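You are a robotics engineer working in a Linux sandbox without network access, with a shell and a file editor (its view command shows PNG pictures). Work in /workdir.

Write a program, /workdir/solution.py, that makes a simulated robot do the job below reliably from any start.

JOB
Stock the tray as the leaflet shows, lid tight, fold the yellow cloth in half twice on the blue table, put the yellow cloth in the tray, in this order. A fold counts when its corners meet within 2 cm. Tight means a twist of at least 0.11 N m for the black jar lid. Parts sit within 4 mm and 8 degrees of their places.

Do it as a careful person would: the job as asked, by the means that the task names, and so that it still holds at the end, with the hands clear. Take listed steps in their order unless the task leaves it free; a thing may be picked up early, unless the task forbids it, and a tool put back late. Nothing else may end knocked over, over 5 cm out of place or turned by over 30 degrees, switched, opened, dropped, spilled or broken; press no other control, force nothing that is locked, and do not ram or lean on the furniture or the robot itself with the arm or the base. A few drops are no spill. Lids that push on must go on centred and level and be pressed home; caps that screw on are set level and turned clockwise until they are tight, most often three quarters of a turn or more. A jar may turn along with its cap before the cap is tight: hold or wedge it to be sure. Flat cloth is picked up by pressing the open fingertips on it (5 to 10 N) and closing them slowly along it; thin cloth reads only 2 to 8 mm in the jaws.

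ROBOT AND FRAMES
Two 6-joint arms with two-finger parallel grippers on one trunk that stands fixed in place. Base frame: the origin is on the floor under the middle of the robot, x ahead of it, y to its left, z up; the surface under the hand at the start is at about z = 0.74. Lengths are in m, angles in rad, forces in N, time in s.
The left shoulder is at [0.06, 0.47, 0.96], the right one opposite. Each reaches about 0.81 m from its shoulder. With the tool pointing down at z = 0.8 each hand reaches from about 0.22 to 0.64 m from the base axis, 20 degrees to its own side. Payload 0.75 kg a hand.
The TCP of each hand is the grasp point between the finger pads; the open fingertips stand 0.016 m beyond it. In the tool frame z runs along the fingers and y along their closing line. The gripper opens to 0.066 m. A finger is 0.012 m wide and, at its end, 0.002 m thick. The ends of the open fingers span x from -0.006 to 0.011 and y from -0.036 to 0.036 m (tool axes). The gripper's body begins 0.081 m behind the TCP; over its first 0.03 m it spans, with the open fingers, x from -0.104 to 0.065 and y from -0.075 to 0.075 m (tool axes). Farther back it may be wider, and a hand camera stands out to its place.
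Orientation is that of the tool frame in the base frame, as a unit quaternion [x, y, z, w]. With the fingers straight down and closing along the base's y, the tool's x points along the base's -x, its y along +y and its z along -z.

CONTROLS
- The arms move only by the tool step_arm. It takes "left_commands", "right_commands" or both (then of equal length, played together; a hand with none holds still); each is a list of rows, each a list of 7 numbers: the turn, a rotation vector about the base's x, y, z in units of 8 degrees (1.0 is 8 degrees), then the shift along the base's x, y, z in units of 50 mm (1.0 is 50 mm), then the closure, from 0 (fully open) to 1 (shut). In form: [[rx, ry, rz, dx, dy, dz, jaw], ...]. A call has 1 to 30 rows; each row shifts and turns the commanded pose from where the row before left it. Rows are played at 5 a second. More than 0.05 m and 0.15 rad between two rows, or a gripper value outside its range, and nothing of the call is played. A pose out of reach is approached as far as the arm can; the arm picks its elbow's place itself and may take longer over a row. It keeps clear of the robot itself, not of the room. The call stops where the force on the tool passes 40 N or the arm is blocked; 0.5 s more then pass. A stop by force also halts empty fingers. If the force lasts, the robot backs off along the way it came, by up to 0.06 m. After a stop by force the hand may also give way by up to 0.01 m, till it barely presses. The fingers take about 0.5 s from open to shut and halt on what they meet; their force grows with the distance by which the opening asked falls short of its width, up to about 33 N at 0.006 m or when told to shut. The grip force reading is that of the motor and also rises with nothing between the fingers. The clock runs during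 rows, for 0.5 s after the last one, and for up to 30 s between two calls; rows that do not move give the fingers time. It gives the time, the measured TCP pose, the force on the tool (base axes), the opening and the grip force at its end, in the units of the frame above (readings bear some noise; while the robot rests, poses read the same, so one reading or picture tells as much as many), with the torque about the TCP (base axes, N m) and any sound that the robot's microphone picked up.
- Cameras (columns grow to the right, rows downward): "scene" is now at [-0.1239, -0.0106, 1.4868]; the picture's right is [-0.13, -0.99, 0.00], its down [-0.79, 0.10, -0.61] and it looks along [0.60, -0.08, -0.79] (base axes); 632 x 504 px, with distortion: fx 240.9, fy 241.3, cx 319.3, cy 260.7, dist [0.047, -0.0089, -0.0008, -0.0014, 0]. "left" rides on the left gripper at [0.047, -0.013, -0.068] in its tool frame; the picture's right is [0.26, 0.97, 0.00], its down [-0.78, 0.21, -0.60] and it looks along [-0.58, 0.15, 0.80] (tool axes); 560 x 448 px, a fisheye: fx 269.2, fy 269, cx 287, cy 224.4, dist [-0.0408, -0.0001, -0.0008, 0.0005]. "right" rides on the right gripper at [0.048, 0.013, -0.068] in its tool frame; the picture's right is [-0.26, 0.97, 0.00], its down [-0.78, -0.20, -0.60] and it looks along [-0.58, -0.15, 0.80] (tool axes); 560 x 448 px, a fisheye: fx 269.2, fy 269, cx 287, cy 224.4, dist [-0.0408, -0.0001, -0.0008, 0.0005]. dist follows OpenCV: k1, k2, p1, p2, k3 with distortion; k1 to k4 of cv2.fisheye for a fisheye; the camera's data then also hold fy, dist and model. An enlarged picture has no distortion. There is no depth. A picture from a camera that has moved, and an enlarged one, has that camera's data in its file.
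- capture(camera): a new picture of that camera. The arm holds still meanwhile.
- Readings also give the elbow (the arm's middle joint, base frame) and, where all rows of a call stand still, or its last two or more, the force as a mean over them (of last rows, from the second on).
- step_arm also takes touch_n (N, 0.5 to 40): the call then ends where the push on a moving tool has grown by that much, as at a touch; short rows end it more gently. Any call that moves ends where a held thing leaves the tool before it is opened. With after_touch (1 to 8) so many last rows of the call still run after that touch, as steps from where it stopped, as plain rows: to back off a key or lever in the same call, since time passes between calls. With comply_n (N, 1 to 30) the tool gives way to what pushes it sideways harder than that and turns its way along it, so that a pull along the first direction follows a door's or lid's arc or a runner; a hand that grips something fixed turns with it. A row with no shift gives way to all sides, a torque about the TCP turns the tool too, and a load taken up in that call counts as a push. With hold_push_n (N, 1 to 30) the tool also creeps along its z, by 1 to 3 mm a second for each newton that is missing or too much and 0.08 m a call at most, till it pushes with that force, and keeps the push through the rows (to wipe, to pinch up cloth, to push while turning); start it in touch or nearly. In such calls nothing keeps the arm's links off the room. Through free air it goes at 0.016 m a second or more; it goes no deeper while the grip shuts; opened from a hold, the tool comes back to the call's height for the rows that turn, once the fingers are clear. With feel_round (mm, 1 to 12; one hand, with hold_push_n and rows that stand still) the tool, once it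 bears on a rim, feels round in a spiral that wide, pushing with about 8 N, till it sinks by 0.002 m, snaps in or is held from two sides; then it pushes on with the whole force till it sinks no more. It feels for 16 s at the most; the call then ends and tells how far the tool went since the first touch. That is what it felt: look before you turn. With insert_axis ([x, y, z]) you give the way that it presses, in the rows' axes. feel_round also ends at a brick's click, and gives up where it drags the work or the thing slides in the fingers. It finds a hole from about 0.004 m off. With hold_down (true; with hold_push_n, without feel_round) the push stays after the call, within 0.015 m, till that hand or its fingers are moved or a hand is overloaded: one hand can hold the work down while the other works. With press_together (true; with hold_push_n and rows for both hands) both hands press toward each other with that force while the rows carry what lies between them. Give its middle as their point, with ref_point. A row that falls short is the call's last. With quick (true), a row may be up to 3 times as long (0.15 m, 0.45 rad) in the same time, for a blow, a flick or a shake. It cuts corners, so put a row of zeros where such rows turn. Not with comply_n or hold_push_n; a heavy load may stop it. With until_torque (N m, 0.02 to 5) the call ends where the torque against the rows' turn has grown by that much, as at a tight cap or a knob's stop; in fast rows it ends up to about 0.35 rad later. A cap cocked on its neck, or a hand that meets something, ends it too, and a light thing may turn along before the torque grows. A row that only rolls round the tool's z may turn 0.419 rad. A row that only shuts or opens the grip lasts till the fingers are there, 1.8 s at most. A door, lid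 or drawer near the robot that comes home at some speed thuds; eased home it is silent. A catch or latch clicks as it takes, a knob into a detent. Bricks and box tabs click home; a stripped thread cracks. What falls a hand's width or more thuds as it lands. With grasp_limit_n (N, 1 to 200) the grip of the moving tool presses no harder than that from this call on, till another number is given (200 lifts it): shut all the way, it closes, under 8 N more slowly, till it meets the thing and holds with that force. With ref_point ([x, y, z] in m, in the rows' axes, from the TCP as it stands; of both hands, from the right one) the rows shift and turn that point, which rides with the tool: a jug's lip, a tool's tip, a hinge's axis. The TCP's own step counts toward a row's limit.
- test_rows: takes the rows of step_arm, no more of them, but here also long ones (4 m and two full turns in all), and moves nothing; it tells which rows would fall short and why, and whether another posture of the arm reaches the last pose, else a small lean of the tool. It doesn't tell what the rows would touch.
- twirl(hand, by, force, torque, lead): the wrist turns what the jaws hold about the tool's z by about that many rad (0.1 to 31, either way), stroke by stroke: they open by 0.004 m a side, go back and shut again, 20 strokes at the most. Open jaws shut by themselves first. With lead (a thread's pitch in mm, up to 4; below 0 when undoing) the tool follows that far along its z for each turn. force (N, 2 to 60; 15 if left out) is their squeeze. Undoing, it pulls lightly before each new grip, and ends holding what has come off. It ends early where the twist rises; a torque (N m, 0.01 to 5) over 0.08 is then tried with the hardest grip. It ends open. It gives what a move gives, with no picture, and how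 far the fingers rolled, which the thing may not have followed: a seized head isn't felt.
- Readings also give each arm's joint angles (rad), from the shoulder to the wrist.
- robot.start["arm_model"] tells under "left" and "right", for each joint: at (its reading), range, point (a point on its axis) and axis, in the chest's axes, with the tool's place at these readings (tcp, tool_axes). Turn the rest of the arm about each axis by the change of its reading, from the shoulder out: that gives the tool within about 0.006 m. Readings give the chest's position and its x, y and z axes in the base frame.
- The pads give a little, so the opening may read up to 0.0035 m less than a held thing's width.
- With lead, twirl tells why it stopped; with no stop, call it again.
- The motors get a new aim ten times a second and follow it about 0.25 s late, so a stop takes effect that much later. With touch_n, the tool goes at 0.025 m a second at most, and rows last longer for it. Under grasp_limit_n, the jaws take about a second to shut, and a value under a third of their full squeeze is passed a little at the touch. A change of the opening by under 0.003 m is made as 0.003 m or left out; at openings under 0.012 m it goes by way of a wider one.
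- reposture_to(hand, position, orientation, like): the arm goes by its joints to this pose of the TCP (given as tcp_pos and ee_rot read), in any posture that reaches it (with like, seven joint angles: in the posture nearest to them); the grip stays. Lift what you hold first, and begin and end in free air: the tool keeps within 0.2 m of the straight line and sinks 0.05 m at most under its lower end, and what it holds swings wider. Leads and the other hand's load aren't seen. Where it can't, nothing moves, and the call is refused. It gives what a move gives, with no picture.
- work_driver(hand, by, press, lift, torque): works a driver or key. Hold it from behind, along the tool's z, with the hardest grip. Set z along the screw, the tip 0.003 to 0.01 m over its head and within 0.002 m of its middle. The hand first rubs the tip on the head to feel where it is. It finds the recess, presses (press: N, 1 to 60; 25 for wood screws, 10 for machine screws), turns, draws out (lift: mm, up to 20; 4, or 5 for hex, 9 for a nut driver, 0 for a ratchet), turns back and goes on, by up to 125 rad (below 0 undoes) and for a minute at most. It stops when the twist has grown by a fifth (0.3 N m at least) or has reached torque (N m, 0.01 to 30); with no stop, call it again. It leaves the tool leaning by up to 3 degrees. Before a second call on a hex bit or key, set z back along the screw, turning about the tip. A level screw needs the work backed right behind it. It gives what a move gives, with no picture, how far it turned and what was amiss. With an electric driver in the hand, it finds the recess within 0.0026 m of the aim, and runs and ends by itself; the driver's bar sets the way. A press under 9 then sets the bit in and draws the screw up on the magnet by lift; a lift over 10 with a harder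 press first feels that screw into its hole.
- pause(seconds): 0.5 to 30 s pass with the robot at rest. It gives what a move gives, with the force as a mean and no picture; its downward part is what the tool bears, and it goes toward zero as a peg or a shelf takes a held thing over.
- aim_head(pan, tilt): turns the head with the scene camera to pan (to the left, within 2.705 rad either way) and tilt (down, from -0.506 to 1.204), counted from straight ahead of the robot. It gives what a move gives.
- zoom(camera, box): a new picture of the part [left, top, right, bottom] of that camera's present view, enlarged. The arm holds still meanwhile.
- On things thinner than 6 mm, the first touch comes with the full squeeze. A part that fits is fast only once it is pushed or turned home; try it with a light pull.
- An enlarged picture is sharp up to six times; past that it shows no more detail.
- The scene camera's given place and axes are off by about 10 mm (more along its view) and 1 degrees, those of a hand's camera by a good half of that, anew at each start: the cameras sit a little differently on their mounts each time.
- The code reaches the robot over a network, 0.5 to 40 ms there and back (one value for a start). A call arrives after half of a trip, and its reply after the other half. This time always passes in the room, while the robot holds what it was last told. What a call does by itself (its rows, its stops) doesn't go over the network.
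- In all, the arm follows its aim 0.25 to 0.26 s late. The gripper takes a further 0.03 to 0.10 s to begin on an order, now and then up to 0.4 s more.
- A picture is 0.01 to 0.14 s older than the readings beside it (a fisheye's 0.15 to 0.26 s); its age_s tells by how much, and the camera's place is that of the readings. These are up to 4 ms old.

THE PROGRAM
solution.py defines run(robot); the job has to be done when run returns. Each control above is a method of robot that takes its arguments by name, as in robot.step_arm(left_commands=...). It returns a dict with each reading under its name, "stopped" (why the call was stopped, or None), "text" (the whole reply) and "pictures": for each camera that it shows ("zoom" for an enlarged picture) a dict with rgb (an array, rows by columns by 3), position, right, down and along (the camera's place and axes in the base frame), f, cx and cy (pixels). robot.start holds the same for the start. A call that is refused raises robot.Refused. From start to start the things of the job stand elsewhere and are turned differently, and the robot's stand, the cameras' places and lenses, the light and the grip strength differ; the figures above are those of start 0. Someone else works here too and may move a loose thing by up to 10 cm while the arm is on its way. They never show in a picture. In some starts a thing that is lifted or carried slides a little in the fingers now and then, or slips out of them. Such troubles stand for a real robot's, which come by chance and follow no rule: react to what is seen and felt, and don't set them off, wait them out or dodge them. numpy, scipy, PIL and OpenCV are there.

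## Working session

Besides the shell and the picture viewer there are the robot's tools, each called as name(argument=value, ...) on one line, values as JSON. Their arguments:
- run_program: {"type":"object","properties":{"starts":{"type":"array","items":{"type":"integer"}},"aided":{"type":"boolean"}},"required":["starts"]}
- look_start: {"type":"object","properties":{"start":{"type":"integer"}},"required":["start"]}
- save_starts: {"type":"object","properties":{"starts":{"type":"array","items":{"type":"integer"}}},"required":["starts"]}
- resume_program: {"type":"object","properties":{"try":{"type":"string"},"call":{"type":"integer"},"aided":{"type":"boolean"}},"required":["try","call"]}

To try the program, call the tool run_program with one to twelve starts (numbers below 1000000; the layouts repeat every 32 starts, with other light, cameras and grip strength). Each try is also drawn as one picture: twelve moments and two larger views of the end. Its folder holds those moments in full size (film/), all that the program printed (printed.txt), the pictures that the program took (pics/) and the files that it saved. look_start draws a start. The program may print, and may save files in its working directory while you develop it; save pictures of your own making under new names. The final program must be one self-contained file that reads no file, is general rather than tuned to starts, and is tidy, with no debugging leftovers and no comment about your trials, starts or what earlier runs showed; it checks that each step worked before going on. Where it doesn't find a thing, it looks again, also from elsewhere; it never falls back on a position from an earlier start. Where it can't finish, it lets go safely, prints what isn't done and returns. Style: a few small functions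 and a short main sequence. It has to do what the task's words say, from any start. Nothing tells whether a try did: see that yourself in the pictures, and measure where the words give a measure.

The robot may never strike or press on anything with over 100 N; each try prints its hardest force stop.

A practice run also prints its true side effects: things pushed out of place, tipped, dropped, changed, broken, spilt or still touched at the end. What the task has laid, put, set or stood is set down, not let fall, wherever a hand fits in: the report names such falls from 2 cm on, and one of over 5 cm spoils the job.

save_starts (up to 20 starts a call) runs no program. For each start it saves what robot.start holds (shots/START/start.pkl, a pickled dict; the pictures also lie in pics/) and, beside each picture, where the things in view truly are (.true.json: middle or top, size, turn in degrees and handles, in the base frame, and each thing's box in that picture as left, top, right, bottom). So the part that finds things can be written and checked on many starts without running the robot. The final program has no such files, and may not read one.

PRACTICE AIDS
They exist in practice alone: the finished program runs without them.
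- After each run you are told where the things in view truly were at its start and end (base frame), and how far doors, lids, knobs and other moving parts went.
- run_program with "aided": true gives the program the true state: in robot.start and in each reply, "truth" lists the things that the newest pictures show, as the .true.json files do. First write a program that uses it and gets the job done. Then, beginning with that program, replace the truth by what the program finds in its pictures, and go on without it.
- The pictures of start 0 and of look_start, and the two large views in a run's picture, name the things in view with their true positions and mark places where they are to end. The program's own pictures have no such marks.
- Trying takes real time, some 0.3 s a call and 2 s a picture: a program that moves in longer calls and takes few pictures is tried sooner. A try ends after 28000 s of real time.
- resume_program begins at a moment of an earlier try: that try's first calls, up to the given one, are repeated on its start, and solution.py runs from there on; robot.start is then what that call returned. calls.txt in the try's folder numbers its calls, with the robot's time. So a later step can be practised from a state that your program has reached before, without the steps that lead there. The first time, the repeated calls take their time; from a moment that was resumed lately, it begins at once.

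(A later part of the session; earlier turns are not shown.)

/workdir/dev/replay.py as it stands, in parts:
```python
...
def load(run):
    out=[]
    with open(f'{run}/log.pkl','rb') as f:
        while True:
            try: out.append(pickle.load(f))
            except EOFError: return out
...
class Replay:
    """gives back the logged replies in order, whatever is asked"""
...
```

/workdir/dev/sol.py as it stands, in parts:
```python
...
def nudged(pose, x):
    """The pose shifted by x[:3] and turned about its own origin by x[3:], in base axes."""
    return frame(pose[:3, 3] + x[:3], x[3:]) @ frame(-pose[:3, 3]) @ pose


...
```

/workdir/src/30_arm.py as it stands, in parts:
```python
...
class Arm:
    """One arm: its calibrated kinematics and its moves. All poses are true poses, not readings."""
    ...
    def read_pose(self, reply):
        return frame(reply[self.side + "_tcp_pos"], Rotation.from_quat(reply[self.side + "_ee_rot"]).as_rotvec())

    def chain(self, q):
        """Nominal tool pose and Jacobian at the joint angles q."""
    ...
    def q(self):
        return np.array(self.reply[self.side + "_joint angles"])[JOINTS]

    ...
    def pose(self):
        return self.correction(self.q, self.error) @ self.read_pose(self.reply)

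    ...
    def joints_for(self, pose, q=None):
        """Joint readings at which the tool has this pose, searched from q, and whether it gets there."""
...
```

run_program(starts=[34,40], aided=true)

```text
start 34: the program ran to its end; ended at 496 s after 361 calls; force stops 0; side effects: none; picture: runs/012_start34/film.png
truly, at the start (base frame, m): white tester jar middle [0.544, 0.084, 0.766], turned 114.0 degrees; tester spray middle [0.508, 0.185, 0.779], turned 75.0 degrees; orange roll-on middle [0.28, 0.043, 0.775], turned -27.0 degrees; massage stick middle [0.412, -0.047, 0.749], turned -74.0 degrees; black jar lid middle [0.459, 0.07, 0.747], turned -119.0 degrees; yellow cloth middle [0.57, 0.298, 0.758], its own corners [[0.517, 0.238, 0.741], [0.494, 0.38, 0.742], [0.631, 0.268, 0.755], [0.627, 0.163, 0.741]], 28% lying open; blue table top [0.546, 0.018, 0.74], turned 90.0 degrees; tray top [0.416, -0.282, 0.746], turned -90.0 degrees; red coupling middle [0.516, 0.572, 0.748], turned 90.0 degrees; yellow plug middle [0.624, 0.573, 0.746], turned 90.0 degrees; wooden tray middle [0.45, -0.282, 0.755], turned -90.0 degrees; blue coupling middle [0.461, 0.672, 0.748], turned 90.0 degrees
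truly, at the end (base frame, m): white tester jar middle [0.573, -0.206, 0.776], turned -147.0 degrees; tester spray middle [0.572, -0.277, 0.789], turned -25.0 degrees; orange roll-on middle [0.572, -0.331, 0.785], turned -40.0 degrees; massage stick middle [0.572, -0.38, 0.794], turned -17.0 degrees; black jar lid middle [0.573, -0.206, 0.799], turned -157.0 degrees; yellow cloth middle [0.57, 0.298, 0.758], its own corners [[0.517, 0.238, 0.741], [0.494, 0.38, 0.742], [0.631, 0.268, 0.755], [0.627, 0.163, 0.741]], 28% lying open; blue table top [0.546, 0.018, 0.74], turned 90.0 degrees; tray top [0.418, -0.286, 0.746], turned -90.0 degrees; spray carton middle [0.346, -0.56, 0.756], turned -6.0 degrees; soap middle [0.461, -0.56, 0.75], turned -6.0 degrees; wooden tray middle [0.452, -0.286, 0.755], turned -90.0 degrees; red coupling middle [0.516, 0.572, 0.748], turned 90.0 degrees; balm tin middle [0.551, -0.565, 0.749], turned -90.0 degrees; gift box inner wall middle [0.446, -0.673, 0.741], turned to -0.0 degrees (shut 90.0, open 0.0); gift box right front ear middle [0.325, -0.726, 0.741], turned to -0.0 degrees (shut 90.0, open 0.0); gift box wall top middle [0.446, -0.7, 0.741], turned to -0.0 degrees (shut 90.0, open 0.0)
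truly, parts that move: gift box inner wall turns from 90 (shut) to 0 (open) degrees: -0 at the start, -0 to -0 on the way, -0 at the end; gift box right front ear turns from 90 (shut) to 0 (open) degrees: -0 at the start, -0 to -0 on the way, -0 at the end; gift box wall top turns from 90 (shut) to 0 (open) degrees: -0 at the start, -0 to -0 on the way, -0 at the end; gift box front wall turns from 90 (shut) to 0 (open) degrees: -0 at the start, -0 to -0 on the way, -0 at the end; gift box left front ear turns from 90 (shut) to 0 (open) degrees: -0 at the start, -0 to -0 on the way, -0 at the end

start 40: the program ran to its end; ended at 514 s after 386 calls; force stops 2, the hardest at 40 N; side effects: none; picture: runs/012_start40/film.png
truly, at the start (base frame, m): white tester jar middle [0.502, 0.214, 0.766], turned 130.0 degrees; tester spray middle [0.611, 0.081, 0.779], turned 102.0 degrees; orange roll-on middle [0.343, 0.042, 0.775], turned -9.0 degrees; massage stick middle [0.431, 0.026, 0.749], turned -119.0 degrees; black jar lid middle [0.538, 0.003, 0.747], turned -108.0 degrees; yellow cloth middle [0.587, 0.379, 0.758], its own corners [[0.549, 0.308, 0.741], [0.5, 0.455, 0.741], [0.643, 0.381, 0.771], [0.644, 0.257, 0.741]], 30% lying open; blue table top [0.596, 0.068, 0.74], turned 90.0 degrees; tray top [0.466, -0.232, 0.746], turned -90.0 degrees; wooden tray middle [0.5, -0.232, 0.755], turned -90.0 degrees
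truly, at the end (base frame, m): white tester jar middle [0.621, -0.148, 0.776], turned 36.0 degrees; tester spray middle [0.621, -0.217, 0.789], turned 101.0 degrees; orange roll-on middle [0.62, -0.271, 0.785], turned -19.0 degrees; massage stick middle [0.621, -0.321, 0.794], turned -31.0 degrees; black jar lid middle [0.621, -0.148, 0.799], turned 43.0 degrees; yellow cloth middle [0.587, 0.379, 0.758], its own corners [[0.549, 0.308, 0.741], [0.5, 0.455, 0.741], [0.643, 0.381, 0.771], [0.644, 0.257, 0.741]], 30% lying open; blue table top [0.596, 0.068, 0.74], turned 90.0 degrees; tray top [0.467, -0.227, 0.746], turned -90.0 degrees; spray carton middle [0.396, -0.51, 0.756], turned -6.0 degrees; soap middle [0.511, -0.51, 0.75], turned -6.0 degrees; gift box right front ear middle [0.375, -0.676, 0.741], turned to -0.0 degrees (shut 90.0, open 0.0); gift box inner wall middle [0.496, -0.623, 0.741], turned to -0.0 degrees (shut 90.0, open 0.0); gift box wall top middle [0.496, -0.65, 0.741], turned to -0.0 degrees (shut 90.0, open 0.0); balm tin middle [0.601, -0.515, 0.749], turned -90.0 degrees; gift box front wall middle [0.496, -0.678, 0.741], turned to -0.0 degrees (shut 90.0, open 0.0)
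truly, parts that move: gift box right front ear turns from 90 (shut) to 0 (open) degrees: -0 at the start, -0 to -0 on the way, -0 at the end; gift box inner wall turns from 90 (shut) to 0 (open) degrees: -0 at the start, -0 to -0 on the way, -0 at the end; gift box wall top turns from 90 (shut) to 0 (open) degrees: -0 at the start, -0 to -0 on the way, -0 at the end; gift box front wall turns from 90 (shut) to 0 (open) degrees: -0 at the start, -0 to -0 on the way, -0 at the end; gift box left front ear turns from 90 (shut) to 0 (open) degrees: -0 at the start, -0 to -0 on the way, -0 at the end
```

```bash
cd /workdir; grep -v "\] move" runs/012_start34/log.txt | cut -c1-230 | sed -n 6,100p
```

```text
[47 t=54] tray [0.9934] [ 0.1  0.  -0.1]
[48 t=54] search jar 1 0.88 [0.5482 0.0852 0.7401]
[48 t=54] search lid 1 1.0 [0.4604 0.0716 0.7399]
[48 t=54] search spray 1 0.91 [0.5096 0.1861 0.7399]
[48 t=54] search roll-on 1 0.93 [0.2805 0.044  0.7399]
[48 t=54] search stick 1 0.21 [ 0.3453 -0.0512  0.74  ]
[48 t=54] search stick 30 0.98 [ 0.37   -0.0586  0.7478]
[48 t=54] cost inf 5.411496927800157
[48 t=54] plan jar left [0.5484 0.0851 0.7832] [ 0.15 -0.09 -0.98] (array([ 0.31, -0.02,  0.74]), array([0., 0., 1.]))
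[51 t=61] take jar 0.87 [-3.4 -1.6  1.9] [-2.8  8.2 29.7 15.5 16.   4. ]
[56 t=64] take jar 0.87 [-0.1 -0.1  0.4] [ 0.1 -0.7 11.  -2.5  2.6 -0.5]
[69 t=75] held jar 0.63 [ 1.1  0.7 -0.3 -0.1 -0.3  0. ]
[73 t=79] press left [ 0.3101 -0.025   0.7849] [-4.2  7.2  8.4] [0.28, 0.07, 0.09] 0.0428  8]
[73 t=79] put jar [  0.4  -4.2   2.  -21.   -3.    2.6]
[78 t=86] tray [0.9901] [ 0.1  0.  -0.2]
[79 t=86] search jar 1 0.75 [ 0.312  -0.0243  0.74  ]
[79 t=86] search lid 1 1.0 [0.4604 0.0716 0.7399]
[79 t=86] search spray 1 0.91 [0.5096 0.1861 0.7399]
[79 t=86] search roll-on 1 0.94 [0.2804 0.0439 0.7399]
[79 t=86] search stick 1 0.28 [ 0.3481 -0.051   0.74  ]
[79 t=86] search stick 30 0.98 [ 0.37   -0.0586  0.7478]
[79 t=86] cost 2.7217863415310593 2.7217863415310593
[79 t=86] plan jar right [ 0.3125 -0.0224  0.783 ] [ 0.  0. -1.] None
[82 t=93] take jar 0.88 [-1.5 -1.6  0.5] [  2.   -0.7  46.1 -11.    2.2  -1.3]
[89 t=97] take jar 0.85 [0.3 0.1 0.1] [-0.7 -0.3 10.5 -0.5 -0.6 -1.6]
[102 t=109] held jar 0.88 [-0.9 -0.9 -2.5 -0.2 -0.3 -0. ]
[106 t=131] press right [ 0.5713 -0.2019  0.7919] [-13.2  -7.8   5.1] [0.27, -0.16, -0.05] 0.0425  8]
[106 t=131] put jar [  2.    0.4   2.4  10.3 -23.3   9.1]
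[111 t=137] tray [0.9309] [ 1.2  0.1 -0.2]
[112 t=137] search lid 1 1.0 [0.4604 0.0715 0.7399]
[112 t=137] search spray 1 0.91 [0.5096 0.1861 0.7399]
[112 t=137] search roll-on 1 0.93 [0.2804 0.0439 0.7399]
[112 t=137] search stick 1 0.28 [ 0.3905 -0.0344  0.74  ]
[112 t=137] search stick 30 0.99 [ 0.37   -0.0587  0.7478]
[112 t=137] cost 4.74700460454159 4.74700460454159
[112 t=137] plan lid right [0.4581 0.0692 0.7575] [ 0.35  0.35 -0.87] None
[115 t=143] take lid 0.98 [-0.4 -1.8 -0.6] [ -7.2  -3.9  16.8 -20.1  21.2   1.6]
[118 t=145] take lid 0.95 [-0.2 -0.   0.2] [ 0.9 -1.2 12.8  0.6 -2.1 -0.3]
[132 t=157] held lid 0.35 [ 0.6 -0.8  1.7  0.7 -5.8 -0.4]
[135 t=162] press right [ 0.5733 -0.2019  0.8163] [-4.6 -2.8  0. ] [0.17, -0.26, 0.08] 0.0444 stopped in row 5 (right hand): it sank and bears again, or is held from two sides; the commanded pose is now the measured one 8]
stopped in row 5 (right hand): it sank and bears again, or is held from two sides; the commanded pose is now the measured one
[135 t=162] put lid [  4.5   1.2  -1.4  -1.5 -14.6  -4.5]
[138 t=166] stroke 19 [-0.  0. -1.] [ 0. -0. -1.]
[147 t=177] press right [ 0.5698 -0.2033  0.8148] [-0.1 -0.2  9.6] [-0.27, 0.48, 0.03] 0.044  8]
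[148 t=179] press right [ 0.5693 -0.2029  0.8145] [ 9.2  5.  10.5] [-0.12, 0.38, 0.03] 0.044  8]
[149 t=181] press right [ 0.5685 -0.2026  0.8145] [2.1 1.1 7.7] [-0.09, 0.23, 0.05] 0.044  8]
[150 t=182] press right [ 0.5692 -0.201   0.8142] [-2.5 -0.7  8.7] [0.07, 0.27, 0.02] 0.044  8]
[151 t=184] press right [ 0.5692 -0.2005  0.8138] [ 9.1  6.8 10.3] [-0.18, 0.39, -0.02] 0.044  8]
[152 t=186] press right [ 0.5697 -0.2008  0.8136] [10.8  8.2 10.6] [0.18, 0.11, 0.02] 0.044  8]
[153 t=188] press right [ 0.5688 -0.2016  0.8136] [-9.8 -3.3  5.4] [0.07, -0.23, 0.05] 0.044  8]
[154 t=188] truth {'name': 'white tester jar', 'centre': [0.571, -0.203, 0.776], 'yaw': 35.0, 'tilt': 0}
[154 t=188] truth {'name': 'black jar lid', 'centre': [0.571, -0.203, 0.802], 'yaw': 16.0, 'tilt': 0}
[160 t=202] press right [ 0.5682 -0.2022  0.8012] [ 5.7  3.8 12.9] [-0.29, 0.56, 0.03] 0.0432  8]
[161 t=203] press right [ 0.5675 -0.2017  0.8008] [-10.9  -6.4  16. ] [0.31, 0.08, 0.16] 0.043  8]
[162 t=205] press right [ 0.5677 -0.2016  0.8007] [-13.3  -6.   19.9] [0.04, -0.1, 0.21] 0.043  8]
[163 t=207] press right [ 0.5694 -0.2017  0.8008] [ 2.2  2.2 16.6] [-0.33, 0.39, 0.16] 0.043  8]
[164 t=208] press right [ 0.5695 -0.2018  0.8007] [-4.3 -0.9 17.3] [0.07, -0.15, 0.18] 0.0428  8]
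[165 t=210] press right [ 0.5697 -0.2023  0.8007] [-11.5  -5.2  15.8] [-0.12, -0.01, 0.15] 0.0428  8]
[166 t=212] press right [ 0.5699 -0.2017  0.8005] [-6.3 -2.1 17.8] [0.12, -0.27, 0.18] 0.0428  8]
[167 t=212] truth {'name': 'white tester jar', 'centre': [0.571, -0.201, 0.776], 'yaw': -142.0, 'tilt': 0}
[167 t=212] truth {'name': 'black jar lid', 'centre': [0.571, -0.201, 0.802], 'yaw': -162.0, 'tilt': 0}
[174 t=226] press right [ 0.5725 -0.2017  0.8141] [-11.9  -7.3  19.3] [-0.14, 0.55, -0.02] 0.0442  8]
[175 t=228] press right [ 0.5717 -0.2018  0.8139] [-4.5 -2.4 14.2] [-0.02, 0.28, 0.03] 0.0442  8]
[176 t=230] press right [ 0.5716 -0.2014  0.8133] [ 6.4  4.1 17.4] [-0.05, 0.09, 0.04] 0.044  8]
[177 t=232] press right [ 0.5697 -0.2031  0.8129] [ 2.8  1.  16.2] [-0.38, 0.24, 0.04] 0.044  8]
[178 t=234] press right [ 0.5701 -0.2024  0.8121] [ 1.8  1.1 18. ] [0.05, 0.09, -0.02] 0.044  8]
[179 t=236] press right [ 0.5699 -0.2027  0.8119] [ 1.6  1.7 16. ] [-0.06, 0.18, 0.03] 0.044  8]
[180 t=237] press right [ 0.57   -0.2023  0.8113] [ 6.4  3.1 16.9] [-0.09, 0.05, 0.06] 0.044  8]
[181 t=237] truth {'name': 'white tester jar', 'centre': [0.571, -0.202, 0.776], 'yaw': -136.0, 'tilt': 0}
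[181 t=237] truth {'name': 'black jar lid', 'centre': [0.571, -0.202, 0.801], 'yaw': 25.0, 'tilt': 0}
[188 t=252] press right [ 0.569  -0.2037  0.8112] [ 0.3  0.7 16.9] [-0.27, 0.5, 0.02] 0.044  8]
[189 t=254] press right [ 0.5694 -0.202   0.8109] [-15.4  -9.9  16.2] [0.2, -0.04, 0.02] 0.044  8]
[190 t=256] press right [ 0.5697 -0.2013  0.8104] [ 2.4  2.  16.6] [-0.21, 0.37, 0.07] 0.044  8]
[191 t=257] press right [ 0.5696 -0.2005  0.8102] [-7.5 -2.8 16.9] [0.07, 0.03, 0.01] 0.044  8]
[192 t=259] press right [ 0.5692 -0.2002  0.8101] [-6.  -1.  16.1] [-0.35, 0.31, 0.04] 0.044  8]
[193 t=261] press right [ 0.5697 -0.1993  0.8088] [ 2.   3.6 17.3] [-0.05, 0.2, 0.05] 0.0437  8]
[194 t=262] press right [ 0.5697 -0.2012  0.8087] [-3.1  0.9 15.5] [0.07, -0.1, 0.16] 0.0437  8]
[195 t=262] truth {'name': 'white tester jar', 'centre': [0.571, -0.202, 0.776], 'yaw': -148.0, 'tilt': 0}
[195 t=262] truth {'name': 'black jar lid', 'centre': [0.571, -0.202, 0.799], 'yaw': -158.0, 'tilt': 0}
[203 t=281] tray [0.9145] [ 0.1  2.1 -8. ]
[204 t=281] search spray 1 0.91 [0.5096 0.1861 0.7399]
[204 t=281] search roll-on 1 0.91 [0.2805 0.0439 0.7399]
[204 t=281] search stick 1 0.32 [ 0.3905 -0.0341  0.74  ]
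[204 t=281] search stick 30 1.0 [ 0.37   -0.0586  0.7478]
[204 t=281] cost inf 3.3355221952166407
[204 t=281] plan spray left [0.5114 0.1851 0.7999] [ 0. -0. -1.] (array([ 0.31, -0.02,  0.74]), array([0., 0., 1.]))
[207 t=287] take spray 0.64 [ 0.8 -2.6 -0.4] [-4.6  6.3 49.5  6.2  4.2  0.2]
[214 t=292] take spray 0.67 [-1.9  0.9  0.7] [ 1.7 -1.3 10.8  0.9 -0.6 -0.4]
[227 t=303] held spray 0.55 [-0.2  0.5  0.3 -0.  -0.7 -0. ]
[231 t=307] press left [ 0.3131 -0.0227  0.7975] [0.  0.5 8.4] [0.21, 0.28, 0.03] 0.0185  8]
[231 t=307] put spray [ 2.9 -1.4 -0.5 -6.9 -8.5 -6.2]
[236 t=314] tray [0.9178] [ 0.1  2.2 -7.8]
[237 t=314] search spray 1 0.79 [ 0.3129 -0.0202  0.7399]
[237 t=314] search roll-on 1 0.91 [0.2805 0.0439 0.7399]
[237 t=314] search stick 1 0.25 [ 0.3439 -0.0514  0.74  ]
```

```bash
cd /workdir && sed -n '/^\[153 /,/^\[160 /p;/^\[166 /,/^\[174 /p' runs/012_start34/log.txt | cut -c1-200; echo; grep -v "\] move" runs/012_start34/log.txt | cut -c1-200 | sed -n '101,200p' | grep -v search;  grep -v "\] move" runs/012_start40/log.txt | grep -v "search\|cost" | cut -c1-200 | sed -n '6,200p'
```

```text
[153 t=188] press right [ 0.5688 -0.2016  0.8136] [-9.8 -3.3  5.4] [0.07, -0.23, 0.05] 0.044  8]
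[154 t=188] truth {'name': 'white tester jar', 'centre': [0.571, -0.203, 0.776], 'yaw': 35.0, 'tilt': 0}
[154 t=188] truth {'name': 'black jar lid', 'centre': [0.571, -0.203, 0.802], 'yaw': 16.0, 'tilt': 0}
[157 t=198] move right [ 0.5692 -0.2035  0.827 ] [ 0.5  1.4  0.  -0.9  1.5  0.3] [7.2 3.3 2.3] 0.0621 
[158 t=198] move right [ 0.5692 -0.2035  0.821 ] [ -5.7  -1.4 -16.8  -1.    1.8   0.3] [18.7  9.6 -3.9] 0.0621 
[160 t=202] press right [ 0.5682 -0.2022  0.8012] [ 5.7  3.8 12.9] [-0.29, 0.56, 0.03] 0.0432  8]
[166 t=212] press right [ 0.5699 -0.2017  0.8005] [-6.3 -2.1 17.8] [0.12, -0.27, 0.18] 0.0428  8]
[167 t=212] truth {'name': 'white tester jar', 'centre': [0.571, -0.201, 0.776], 'yaw': -142.0, 'tilt': 0}
[167 t=212] truth {'name': 'black jar lid', 'centre': [0.571, -0.201, 0.802], 'yaw': -162.0, 'tilt': 0}
[170 t=222] move right [ 0.5692 -0.2035  0.827 ] [-2.6 -6.6 -9.6 -0.3  0.8 -1. ] [11.5  5.9 -3.4] 0.0619 
[171 t=223] move right [ 0.5692 -0.2035  0.815 ] [-0.3 -2.7  1.3  0.1  0.1 -0.3] [-13.   -6.9   1. ] 0.0619 
[172 t=224] move right [ 0.5692 -0.2035  0.815 ] [-1.1  0.1 -0.3 -0.1  0.   0.3] [-12.5  -7.5   1.5] 0.0619 
[174 t=226] press right [ 0.5725 -0.2017  0.8141] [-11.9  -7.3  19.3] [-0.14, 0.55, -0.02] 0.0442  8]

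[237 t=314] cost 1.0569703319171615 1.0569703319171615
[237 t=314] plan spray right [ 0.3134 -0.0183  0.7999] [ 0.  0. -1.] None
[240 t=320] take spray 0.61 [ 1.4 -0.2 -0.2] [ -8.5  -3.5  47.  -15.3  15.1  -7.8]
[246 t=324] take spray 0.58 [-1.  -1.2 -1. ] [ 0.7  0.6 12.8 -3.1  0.8  2. ]
[258 t=335] held spray 0.79 [ 0.1 -0.2  0.3 -0.5  0.2  0. ]
[262 t=356] press right [ 0.5701 -0.2768  0.809 ] [-8.8  0.   5.4] [0.11, -0.12, 0.05] 0.0189  8]
[262 t=356] put spray [-0.1 -4.  -0.8 10.1 -0.3 21.2]
[267 t=362] tray [0.8849] [  0.9  -3.1 -24.6]
[268 t=362] cost 1.5594746299403182 1.5594746299403182
[268 t=362] plan roll-on right [0.2814 0.0457 0.7919] [ 0.  0. -1.] None
[271 t=368] take roll-on 0.84 [-0.6 -2.1 -0.7] [ -6.6  -5.2  44.3 -28.1  15.8  -4.9]
[277 t=372] take roll-on 0.8 [ 0.2  0.2 -1. ] [-0.9  0.1 12.7 -2.6  6.5 -3.4]
[290 t=384] held roll-on 0.78 [ 1.6 -0.2 -1.3 -0.2  0.6 -0. ]
[294 t=405] press right [ 0.5705 -0.3325  0.7992] [-14.4  -2.5   7.3] [0.06, -0.16, -0.02] 0.0185  8]
[294 t=405] put roll-on [ 1.2 -1.4  0.6 10.1 -2.5 12.5]
[299 t=411] tray [0.852] [ 0.1 -2.2  8.2]
[300 t=411] cost inf 6.488091492324354
[300 t=411] plan stick right [ 0.4237 -0.0428  0.7595] [ 0.  0. -1.] (array([0.2789, 0.0311, 0.7479]), array([ 0.7067, -0.7067,  0.0329]))
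[303 t=418] take stick 0.89 [-0.5 -2.2 -0.8] [ -7.6  -3.6  28.9 -24.7  13.7 -14. ]
[308 t=421] take stick 0.85 [ 0.1 -0.2 -0.4] [ 0.4 -0.8 12.1 -4.7 -0.3 -7.3]
[320 t=432] held stick 0.71 [-0.6  0.6 -4.5  0.  -0.5 -0.1]
[324 t=436] press right [ 0.3186 -0.0093  0.758 ] [0.  0.8 8.5] [-0.15, 0.1, -0.02] 0.0143  8]
[324 t=436] put stick [ 0.4 -0.3  2.2  2.5 -0.7 -1.2]
[329 t=442] tray [0.852] [ 0.1 -2.2  8.2]
[330 t=442] cost 3.9971700043659584 3.9971700043659584
[330 t=442] plan stick right [ 0.3201 -0.0092  0.7582] [-0.24  0.24 -0.94] None
[333 t=448] take stick 0.87 [ 0.1 -3.2 -0.9] [ -4.2  -4.5  33.9 -48.1  -0.9   0.5]
[338 t=451] take stick 0.9 [-0.5  0.3 -1.3] [ 1.4 -0.2 14.2  3.6 -2.   5.6]
[352 t=468] held stick 0.71 [ 1.3 -1.1 -2.1  0.3 -1.5 -0.6]
[356 t=489] press right [ 0.5681 -0.3856  0.8086] [6.4 2.5 4.9] [-0.02, -0.13, -0.16] 0.0143  8]
[356 t=489] put stick [  1.6   0.5  -1.2  14.3 -21.1  14.8]
[361 t=496] truth {'name': 'white tester jar', 'centre': [0.573, -0.206, 0.776], 'yaw': -147.0, 'tilt': 0}
[361 t=496] truth {'name': 'black jar lid', 'centre': [0.573, -0.206, 0.799], 'yaw': -157.0, 'tilt': 0}
[361 t=496] truth {'name': 'tester spray', 'centre': [0.572, -0.277, 0.789], 'yaw': -25.0, 'tilt': 0}
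[361 t=496] truth {'name': 'orange roll-on', 'centre': [0.572, -0.331, 0.785], 'yaw': -40.0, 'tilt': 0}
[361 t=496] truth {'name': 'massage stick', 'centre': [0.572, -0.38, 0.794], 'yaw': -17.0, 'tilt': 0}
[361 t=496] truth {'name': 'wooden tray', 'centre': [0.452, -0.286, 0.755], 'yaw': -90.0, 'tilt': 0}
[49 t=59] tray [0.9967] [ 0.   0.  -0.1]
[50 t=59] plan jar left [0.4998 0.2172 0.7832] [ 0.15 -0.09 -0.98] (array([ 0.35, -0.04,  0.74]), array([0., 0., 1.]))
[53 t=65] take jar 0.88 [-2.8 -2.6  0.7] [-4.3  4.3 34.1  1.6 16.9 -3.4]
[59 t=69] take jar 0.85 [-0.1  0.1  0.1] [-1.  -0.4  9.7  0.6  3.  -3. ]
[72 t=80] held jar 0.67 [-0.4 -0.1 -0.1 -0.1 -0.2  0. ]
[76 t=84] press left [ 0.3521 -0.041   0.7829] [-1.8  1.3  8.8] [0.38, 0.18, -0.01] 0.0426  
[76 t=84] put jar [ 2.4 -1.6  1.  -8.9 -8.1  3.2]
[81 t=90] tray [0.9967] [-0.  -0.   0.1]
[82 t=90] plan jar right [ 0.3519 -0.0422  0.7831] [ 0.3   0.17 -0.94] None
[85 t=97] take jar 0.02 [ 8.9 -6.2  0. ] [-10.1   4.2  46.   -3.7   5.6   6.7]
[90 t=103] tray [0.9967] [0.  0.  0.2]
[91 t=103] plan jar right [ 0.4524 -0.0536  0.7831] [ 0.17  0.3  -0.94] None
[94 t=110] take jar 0.82 [-1.4 -0.2  0.9] [-5.8 -4.2 34.6 -5.6 18.   9.6]
[100 t=113] take jar 0.82 [-0.1 -0.2  0.1] [-1.6  0.1 11.2 -6.8  6.3  0.5]
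[113 t=125] held jar 0.86 [ 1.3  0.6  0.5  0.2  0.4 -0.1]
[117 t=146] press right [ 0.615  -0.152   0.7935] [3.3 2.4 6.2] [-0.32, 0.13, 0.0] 0.0428  
[117 t=146] put jar [  0.3   0.2   0.4   9.4 -12.4  19.7]
[122 t=152] tray [0.9309] [-0.2  1.8 -5.1]
[123 t=152] plan lid right [0.5322 0.0034 0.7575] [ 0.43  0.25 -0.87] None
[126 t=159] take lid 0.93 [-0.  -0.8 -0.2] [ -9.1  -3.   17.6 -21.3  23.6  -1.9]
[132 t=163] take lid 0.83 [ 0.4  0.1 -0.2] [-1.6 -2.8  8.2 -8.8 13.  -2.6]
[148 t=176] held lid 0.44 [-0.3  0.8 -0.4 -0.1 -0.9  0.1]
[152 t=196] press right [ 0.6145 -0.155   0.8145] [-8.2 -2.7  8. ] [0.14, -0.24, -0.06] 0.0445  
[152 t=196] put lid [  0.2  -1.9  -1.1  26.9 -24.2  15.6]
[155 t=200] stroke 11 [ 0.0706  0.4006 -0.9135] [ 0.3822 -0.1391 -0.9135]
[164 t=211] press right [ 0.6182 -0.1524  0.8133] [12.6  4.3  9.7] [-0.23, 0.44, 0.12] 0.0441  
[165 t=213] press right [ 0.6168 -0.1526  0.813 ] [10.3  3.6  9.2] [0.12, 0.37, 0.06] 0.0441  
[166 t=214] press right [ 0.6146 -0.1516  0.8125] [-7.4 -4.9 12.4] [0.22, -0.02, 0.06] 0.0441  
[167 t=216] press right [ 0.6115 -0.1526  0.8123] [-6.7 -4.8  7.5] [0.23, -0.34, 0.04] 0.0441  
[168 t=217] press right [ 0.6119 -0.1516  0.8121] [-4.1 -3.7 10.2] [0.15, 0.02, 0.03] 0.0441  
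[169 t=217] truth {'name': 'white tester jar', 'centre': [0.616, -0.153, 0.776], 'yaw': 60.0, 'tilt': 0}
[169 t=217] truth {'name': 'black jar lid', 'centre': [0.616, -0.153, 0.803], 'yaw': 151.0, 'tilt': 1}
[174 t=227] press right [ 0.6196 -0.1521  0.8137] [ 1.3  1.3 10.8] [-0.19, 0.56, 0.15] 0.0445  
[175 t=229] press right [ 0.6196 -0.1517  0.8126] [ 2.7  0.3 16.3] [0.03, 0.36, 0.06] 0.0445  
[176 t=231] press right [ 0.6176 -0.152   0.8116] [-8.3 -4.6 20.7] [0.02, -0.09, 0.03] 0.0445  
[177 t=233] press right [ 0.6151 -0.1521  0.8109] [-3.4 -4.3 17.6] [0.01, -0.22, 0.06] 0.0443  
[178 t=234] press right [ 0.6134 -0.1515  0.8105] [-3.4 -4.7 16.3] [0.26, -0.24, 0.07] 0.0443  
[179 t=234] truth {'name': 'white tester jar', 'centre': [0.619, -0.153, 0.776], 'yaw': 60.0, 'tilt': 1}
[179 t=234] truth {'name': 'black jar lid', 'centre': [0.619, -0.153, 0.802], 'yaw': 53.0, 'tilt': 1}
[185 t=244] press right [ 0.6202 -0.1509  0.8151] [ 5.1 -0.3 11. ] [-0.15, 0.46, 0.15] 0.0445  
stops so far: 1, the hardest at 40 N
[186 t=246] press right [ 0.6199 -0.1508  0.814 ] [ 4.9  0.6 16.2] [-0.05, 0.33, 0.1] 0.0445  
stops so far: 1, the hardest at 40 N
[187 t=248] press right [ 0.6167 -0.1513  0.8132] [-9.1 -5.6 20.8] [0.09, -0.27, 0.06] 0.0445  
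stops so far: 1, the hardest at 40 N
[188 t=250] press right [ 0.6141 -0.1515  0.8124] [-3.3 -3.8 16.9] [0.08, -0.28, 0.11] 0.0443  
stops so far: 1, the hardest at 40 N
[189 t=250] press right [ 0.613  -0.1507  0.8118] [-2.4 -3.5 17.5] [0.1, -0.17, 0.06] 0.0443  
stops so far: 1, the hardest at 40 N
[190 t=250] truth {'name': 'white tester jar', 'centre': [0.618, -0.152, 0.776], 'yaw': 59.0, 'tilt': 1}
[190 t=250] truth {'name': 'black jar lid', 'centre': [0.618, -0.152, 0.801], 'yaw': -50.0, 'tilt': 1}
[194 t=260] press right [ 0.6122 -0.1535  0.8121] [ 3.8  0.1 16.7] [-0.19, 0.33, 0.13] 0.0443  
stops so far: 1, the hardest at 40 N
[195 t=262] press right [ 0.6154 -0.1499  0.8114] [ 2.7  0.3 14. ] [0.04, 0.34, 0.1] 0.0443  
stops so far: 1, the hardest at 40 N
[196 t=264] press right [ 0.6142 -0.1479  0.8107] [-14.9  -7.   20.8] [0.04, -0.18, 0.05] 0.0441  
stops so far: 1, the hardest at 40 N
[197 t=266] press right [ 0.6122 -0.1476  0.8108] [-6.1 -1.8 16. ] [0.01, -0.3, 0.11] 0.0441  
stops so far: 1, the hardest at 40 N
[198 t=266] press right [ 0.6119 -0.1467  0.8106] [-5.3 -2.3 15.8] [0.1, -0.26, 0.11] 0.0441  
stops so far: 1, the hardest at 40 N
[199 t=266] truth {'name': 'white tester jar', 'centre': [0.62, -0.148, 0.776], 'yaw': 61.0, 'tilt': 1}
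[199 t=266] truth {'name': 'black jar lid', 'centre': [0.619, -0.149, 0.801], 'yaw': -147.0, 'tilt': 1}
[204 t=277] press right [ 0.6213 -0.1501  0.8103] [-12.2  -6.7  14.4] [-0.14, 0.35, 0.17] 0.0446  
stops so far: 1, the hardest at 40 N
[205 t=279] press right [ 0.6188 -0.1492  0.8096] [ 2.8  1.2 16. ] [0.0, 0.24, 0.08] 0.0446  
stops so far: 1, the hardest at 40 N
[206 t=280] press right [ 0.6158 -0.1488  0.8089] [-10.1  -3.8  20.9] [0.15, -0.3, 0.08] 0.0446  
stops so far: 1, the hardest at 40 N
[207 t=282] press right [ 0.6121 -0.148   0.8078] [-4.3 -2.9 18.1] [-0.03, -0.28, 0.11] 0.0443  
stops so far: 1, the hardest at 40 N
[208 t=283] press right [ 0.611  -0.1476  0.8064] [-4.3 -3.1 17.6] [0.16, -0.26, 0.14] 0.0443  
stops so far: 1, the hardest at 40 N
[209 t=283] truth {'name': 'white tester jar', 'centre': [0.62, -0.15, 0.776], 'yaw': 78.0, 'tilt': 0}
[209 t=283] truth {'name': 'black jar lid', 'centre': [0.62, -0.15, 0.8], 'yaw': 139.0, 'tilt': 0}
[215 t=294] press right [ 0.6187 -0.152   0.8129] [ 8.6  2.  12.3] [-0.1, 0.61, 0.18] 0.0441  
stops so far: 2, the hardest at 40 N
[216 t=295] press right [ 0.6181 -0.1503  0.8122] [ 2.4 -0.1 17.6] [0.05, 0.4, 0.14] 0.0441  
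stops so far: 2, the hardest at 40 N
[217 t=297] press right [ 0.6162 -0.1489  0.8117] [-10.4  -5.5  21.1] [0.07, -0.13, 0.2] 0.0441  
stops so far: 2, the hardest at 40 N
[218 t=299] press right [ 0.6139 -0.1478  0.8115] [-4.7 -3.1 16.7] [0.03, -0.28, 0.27] 0.0441  
stops so far: 2, the hardest at 40 N
[219 t=300] press right [ 0.6113 -0.1486  0.8111] [-3.6 -2.5 16.5] [0.13, -0.25, 0.3] 0.0441  
stops so far: 2, the hardest at 40 N
[220 t=300] truth {'name': 'white tester jar', 'centre': [0.619, -0.151, 0.776], 'yaw': 31.0, 'tilt': 0}
[220 t=300] truth {'name': 'black jar lid', 'centre': [0.619, -0.151, 0.799], 'yaw': 38.0, 'tilt': 0}
[227 t=313] tray [0.9112] [ -1.5   4.7 -18.7]
[228 t=313] plan spray left [0.6044 0.0851 0.7996] [ 0.43 -0.25 -0.87] (array([ 0.35, -0.04,  0.74]), array([0., 0., 1.]))
[231 t=319] take spray 0.81 [-2.6 -0.4 -0.4] [-5.2  4.6 41.1 11.5 18.4 -1.4]
[237 t=323] take spray 0.77 [ 0.   0.1 -0.3] [-0.8 -0.1 11.4  7.4 -1.6 -0.7]
[250 t=335] held spray 0.47 [-0.4  0.1  3.2 -0.3 -1.   0.2]
[254 t=338] press left [ 0.3492 -0.0407  0.7984] [-1.1 -0.7  8.6] [0.37, 0.1, 0.17] 0.0186  
stops so far: 2, the hardest at 40 N
[254 t=338] put spray [  2.4  -1.9  -4.7 -14.3 -11.1  -1.6]
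[260 t=346] tray [0.9178] [-0.1  0.1  0.1]
[261 t=346] plan spray right [ 0.3513 -0.0415  0.8   ] [ 0.3   0.17 -0.94] None
[264 t=352] take spray 0.76 [ 0.5 -0.1 -0.7] [ -4.5  -1.4  45.9 -11.5   2.    2.8]
[270 t=356] take spray 0.73 [0.3 0.  0. ] [-1.3 -0.8 12.5 -4.5 -0.1  5.9]
[282 t=367] held spray 0.76 [-1.8  1.1  0.2 -0.3 -0.5  0.1]
[286 t=374] press right [ 0.6155 -0.2181  0.8093] [-0.5 -0.5  2.7] [0.15, -0.03, 0.02] 0.0188 stopped in row 5 (right hand): it sank and bears again, or is held from two sides; the commanded pose is n
stops so far: 2, the hardest at 40 N
stopped in row 5 (right hand): it sank and bears again, or is held from two sides; the commanded pose is now the measured one
[286 t=374] put spray [  2.8   2.    0.6   5.4 -21.2   9.3]
[291 t=380] tray [0.8914] [0.1 0.1 0.4]
[292 t=380] plan roll-on right [0.3387 0.043  0.7922] [ 0.09  0.15 -0.98] None
[295 t=386] take roll-on 0.84 [ 0.5 -0.2 -0.5] [ -6.6  -2.   46.3 -13.1  17.4   4.9]
[300 t=389] take roll-on 0.81 [ 0.1  0.3 -0.3] [ 0.4  0.4 13.3  6.8  0.6 -0.6]
[314 t=402] held roll-on 0.68 [ 0.7  0.4 -0.5  0.6  0.4 -0.1]
[318 t=423] press right [ 0.6174 -0.2728  0.8005] [10.7  5.9  9.3] [-0.2, 0.22, 0.09] 0.0184  
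stops so far: 2, the hardest at 40 N
[318 t=423] put roll-on [  2.3  -0.5  -0.8  20.3 -11.2  26. ]
[323 t=430] tray [0.8421] [ 1.9 -0.2 12.1]
[324 t=430] plan stick left [0.4347 0.0229 0.7597] [ 0.23 -0.12 -0.97] (array([0.3189, 0.0311, 0.7479]), array([ 0.7067, -0.7067,  0.0329]))
[327 t=437] take stick 0.9 [ 1.3 -1.6 -0.5] [-8.3  6.1 28.6 20.1 11.8 -0.2]
[332 t=440] take stick 0.92 [-0.4  0.3 -0.7] [ 0.   1.5 11.3  5.3  5.6  2.4]
[345 t=450] held stick 0.78 [ 1.8  0.1 -0.  -0.1  0.8 -0.4]
[349 t=454] press left [ 0.3562 -0.0085  0.7574] [-0.6  1.4  9.4] [0.32, 0.22, 0.01] 0.0143  
stops so far: 2, the hardest at 40 N
[349 t=454] put stick [-0.3 -1.3 -3.1 -8.9  0.1 -2.1]
[354 t=460] tray [0.8454] [ 0.  0. -0.]
[355 t=460] plan stick right [ 0.3597 -0.0122  0.7582] [-0.24  0.24 -0.94] None
[358 t=467] take stick 0.88 [ 0.8 -0.7 -1.3] [ -8.5  -4.1  28.9 -38.9  18.5   6.7]
[363 t=470] take stick 0.82 [-0.1  0.1 -0.4] [ 1.  -1.  13.5 -1.8 -1.3  3.7]
[377 t=486] held stick 0.76 [-1.7  0.8  0.5  0.1 -1.4 -0.2]
[381 t=507] press right [ 0.6171 -0.324   0.8092] [-12.9  -2.2  12.9] [0.13, 0.14, 0.06] 0.0143  
stops so far: 2, the hardest at 40 N
[381 t=507] put stick [  1.2   2.9   1.3  19.2  -9.2 -58.2]
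[386 t=514] truth {'name': 'white tester jar', 'centre': [0.621, -0.148, 0.776], 'yaw': 36.0, 'tilt': 0}
[386 t=514] truth {'name': 'black jar lid', 'centre': [0.621, -0.148, 0.799], 'yaw': 43.0, 'tilt': 0}
[386 t=514] truth {'name': 'tester spray', 'centre': [0.621, -0.217, 0.789], 'yaw': 101.0, 'tilt': 0}
[386 t=514] truth {'name': 'orange roll-on', 'centre': [0.62, -0.271, 0.785], 'yaw': -19.0, 'tilt': 0}
[386 t=514] truth {'name': 'massage stick', 'centre': [0.621, -0.321, 0.794], 'yaw': -31.0, 'tilt': 0}
[386 t=514] truth {'name': 'wooden tray', 'centre': [0.501, -0.227, 0.755], 'yaw': -90.0, 'tilt': 0}
```

```bash
cd /workdir && cat > dev/fric3.py <<'E'
import sys; sys.path.insert(0,'/workdir/dev')
from replay import *
D=[];S=[]
for run in ['runs/011_start34','runs/011_start35','runs/011_start54','runs/012_start34','runs/012_start40']:
    log=load(run); rb=Replay(run)
    for side in ('left','right'):
        a=Arm(rb,side); cmd=a.read_pose(log[0][3]); qc=a.q; prev=None; prevq=a.q
        for n,name,kw,r in log[1:]:
            if name!='step_arm' or side+'_commands' not in kw: continue
            rows=np.array(kw[side+'_commands']); qs=[qc]
            for row in rows:
                cmd=nudged(cmd,np.r_[row[3:6]*0.05,row[:3]*np.radians(8)]); qs.append(a.joints_for(cmd,qs[-1])[0])
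            a.reply=r
            qm=a.joints_for(a.read_pose(r),a.q)[0]
            tau=a.chain(a.q)[1].T@np.r_[a.force,r[side+'_ft_torque']]
            if r['stopped'] or 'hold_push_n' in kw: cmd=a.read_pose(r); qc=a.q; prev=None; prevq=qm; continue
            qc=qs[-1]; cur=(qc-qm,tau,qm)
            if prev is not None and np.abs(qm-prev[2]).max()<0.15: D.append((cur[0]-prev[0],cur[1]-prev[1]))
            if len(rows)<=2 and a.pose[2,3]>0.79: S.append((qm-prevq,tau,qm,int(run[-2:])))
            prev=cur; prevq=qm
do=np.array([d[0] for d in D]); dt=np.array([d[1] for d in D])
for j in range(6):
    k=(do[:,j]@dt[:,j])/(do[:,j]@do[:,j]); print(j,'K',round(k,2),'res',np.round(np.std(dt[:,j]-k*do[:,j]),3),'std',np.round(np.std(dt[:,j]),3), 'corr',np.round(np.corrcoef(do[:,j],dt[:,j])[0,1],2))
mv=np.array([s[0] for s in S]); tau=np.array([s[1] for s in S]); q=np.array([s[2] for s in S]); st=np.array([s[3] for s in S])
for j in range(6):
    for sg in (1,-1):
        m=mv[:,j]*sg>0.004; print(j,sg,m.sum(),np.round(np.percentile(tau[m,j],[10,50,90]),2),[ (s,round(float(np.median(tau[m&(st==s),j])),2)) for s in (34,35,54,40) if (m&(st==s)).any()])
for sg in (1,-1):
    m=mv[:,1]*sg>0.004
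    for lo in (-.5,0.2,0.5,0.7,0.9):
        mm=m&(q[:,1]>lo)&(q[:,1]<=lo+(0.7 if lo<0 else .3 if lo<.3 else 0.2)); 
        if mm.any(): print(sg,lo,mm.sum(),np.round(np.median(tau[mm,1]),2))
E
python3 dev/fric3.py
```

```text
0 K -63.32 res 0.643 std 0.655 corr -0.19
1 K -47.99 res 1.682 std 1.853 corr -0.42
2 K -21.92 res 2.415 std 2.457 corr -0.18
3 K -2.96 res 0.191 std 0.192 corr -0.1
4 K -5.58 res 1.706 std 1.707 corr -0.03
5 K 0.03 res 0.058 std 0.058 corr 0.0
0 1 24 [-1.47 -0.07  0.34] [(34, -0.07), (35, 0.04), (54, -0.71), (40, -0.21)]
0 -1 30 [-0.46  0.05  0.55] [(34, 0.07), (35, 0.07), (54, -0.46), (40, 0.06)]
1 1 145 [-1.86 -0.63  1.41] [(34, -0.65), (35, -1.17), (54, 0.46), (40, -0.63)]
1 -1 73 [-0.43  2.6   3.21] [(34, 2.5), (35, 2.44), (54, 2.92), (40, 2.66)]
2 1 123 [-3.24 -1.22 -0.07] [(34, -1.16), (35, -1.33), (54, -1.44), (40, -1.29)]
2 -1 113 [0.4  1.65 3.69] [(34, 1.51), (35, 0.97), (54, 2.53), (40, 1.73)]
3 1 100 [-0.2  -0.03  0.24] [(34, -0.05), (35, -0.19), (54, -0.01), (40, 0.01)]
3 -1 102 [-0.19  0.01  0.2 ] [(34, 0.04), (35, 0.11), (54, -0.04), (40, 0.01)]
4 1 102 [-1.19 -0.22  2.08] [(34, -0.27), (35, -0.53), (54, 0.15), (40, -0.14)]
4 -1 190 [-1.99 -0.12  1.82] [(34, -0.05), (35, -0.19), (54, -0.56), (40, -0.15)]
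5 1 102 [-0.04  0.02  0.07] [(34, 0.0), (35, 0.01), (54, 0.03), (40, 0.05)]
5 -1 107 [-0.07 -0.02  0.04] [(34, -0.01), (35, -0.01), (54, -0.03), (40, -0.03)]
1 -0.5 5 -0.6
1 0.2 2 -0.03
1 0.5 19 -0.78
1 0.7 81 -0.37
1 0.9 38 -0.67
-1 -0.5 1 0.06
-1 0.2 1 2.62
-1 0.5 12 2.77
-1 0.7 34 2.75
-1 0.9 25 2.12
```

```bash
cd /workdir && python3 - <<'E'
import sys; sys.path.insert(0,'dev')
from replay import *
log=load('runs/012_start34')
for n in list(range(145,148))+list(range(153,161))+list(range(166,174)):
    _,name,kw,r=log[n]
    if name!='step_arm': continue
    rows=np.array(kw['right_commands'])
    print(n,len(rows),np.round(rows[:,3:6].sum(0)*50,1),rows[-1,6].round(2),{k:v for k,v in kw.items() if 'comm' not in k and 'axis' not in k},r['right_tcp_pos'],r['right_ft_force'],r['right_grip_width'],np.array(r['right_joint angles'])[[0,1,3,4,5,6]])
print(log[155][3]['text'][-300:])
print(np.round(np.array(log[156][2]['right_commands'])[:6],3))
E
```

```text
145 1 [-0.6  0.1 -3. ] 0.06 {} [0.5709, -0.2007, 0.8141] [2.1, 1.0, 3.1] 0.0614 [ 0.499  0.979  0.806 -0.042  1.346 -1.258]
146 4 [0. 0. 0.] 1.0 {} [0.5708, -0.2006, 0.8137] [-1.2, -1.8, 5.3] 0.044 [ 0.499  0.979  0.808 -0.04   1.344 -1.258]
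147 5 [0. 0. 0.] 1.0 {'hold_push_n': 5} [0.571, -0.2005, 0.8136] [-0.1, -0.2, 9.6] 0.044 [ 0.499  0.979  0.808 -0.04   1.344 -1.258]
153 6 [ 1.4 -1.8 11.5] 1.0 {'hold_push_n': 5} [0.57, -0.1988, 0.8124] [-9.8, -3.3, 5.4] 0.044 [ 0.501  0.976  0.82  -0.035  1.328  1.876]
155 4 [0. 0. 0.] 0.06 {} [0.5727, -0.2108, 0.8063] [3.3, 1.0, 1.9] 0.0621 [ 0.48   0.983  0.827 -0.037  1.33   1.881]
156 30 [-1.4 11.1 21.9] 0.06 {} [0.57, -0.1994, 0.8258] [5.8, 2.7, 1.5] 0.0621 [ 0.497  1.     0.73  -0.03   1.431 -0.654]
157 7 [0. 0. 0.] 0.06 {} [0.571, -0.1994, 0.8258] [7.2, 3.3, 2.3] 0.0621 [ 0.501  1.011  0.709 -0.042  1.445 -1.262]
158 1 [-1.5 -2.5 -8.3] 0.06 {} [0.5647, -0.2023, 0.803] [18.7, 9.6, -3.9] 0.0621 [ 0.501  1.002  0.803 -0.04   1.365 -1.262]
159 4 [0. 0. 0.] 1.0 {} [0.565, -0.2025, 0.8048] [-3.2, -1.0, -0.4] 0.0444 [ 0.499  0.991  0.813 -0.037  1.356 -1.26 ]
160 5 [0. 0. 0.] 1.0 {'hold_push_n': 15} [0.5693, -0.1994, 0.8] [5.7, 3.8, 12.9] 0.0432 [ 0.501  0.988  0.838 -0.04   1.3   -1.253]
166 6 [ -2.6  -1.1 -11.4] 1.0 {'hold_push_n': 15} [0.571, -0.1989, 0.7993] [-6.3, -2.1, 17.8] 0.0428 [ 0.499  1.004  0.812 -0.035  1.314  1.88 ]
168 4 [0. 0. 0.] 0.06 {} [0.5677, -0.2031, 0.7855] [11.4, 6.9, 9.5] 0.0619 [ 0.496  1.016  0.833 -0.035  1.3    1.897]
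169 30 [ 5.5  3.8 54.2] 0.06 {} [0.5679, -0.2082, 0.8157] [14.0, 7.0, -2.8] 0.0619 [ 0.49   0.965  0.831 -0.042  1.356 -0.555]
170 8 [0. 0. 0.] 0.06 {} [0.5679, -0.2075, 0.8162] [11.5, 5.9, -3.4] 0.0619 [ 0.49   0.963  0.833 -0.038  1.351 -1.25 ]
171 1 [ -0.    5.4 -16.2] 0.06 {} [0.5701, -0.2035, 0.8151] [-13.0, -6.9, 1.0] 0.0619 [ 0.494  0.97   0.822 -0.038  1.342 -1.258]
172 1 [-0.4  2.4 -1.3] 0.06 {} [0.5693, -0.2007, 0.8135] [-12.5, -7.5, 1.5] 0.0619 [ 0.499  0.974  0.819 -0.042  1.34  -1.264]
173 4 [0. 0. 0.] 1.0 {} [0.5712, -0.1998, 0.8138] [-13.9, -8.1, 1.8] 0.0442 [ 0.501  0.983  0.801 -0.042  1.347 -1.264]
oint angles: [0.48, 0.983, 0.0, 0.827, -0.037, 1.33, 1.881]
right_elbow: [0.311, -0.3391, 1.0768]
right joints allow a turn about the tool's z of: [1.047, -4.887]
chest position: [-0.0001, -0.0001, 0.9599]
chest axes: [[1.0, 0.0, 0.0], [0.0, 1.0, 0.0], [0.0, 0.0, 1.0]]
head pan, tilt: [-0.002, 0.88]
[[ 0.015 -0.1    0.13  -0.028  0.222  0.438  0.064]
 [-0.02   0.019  0.639  0.     0.     0.     0.064]
 [-0.02   0.019  0.624 -0.    -0.    -0.     0.064]
 [-0.02   0.019  0.624 -0.    -0.    -0.     0.064]
 [-0.02   0.019  0.624 -0.    -0.    -0.     0.064]
 [-0.02   0.019  0.624 -0.    -0.    -0.     0.064]]
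```

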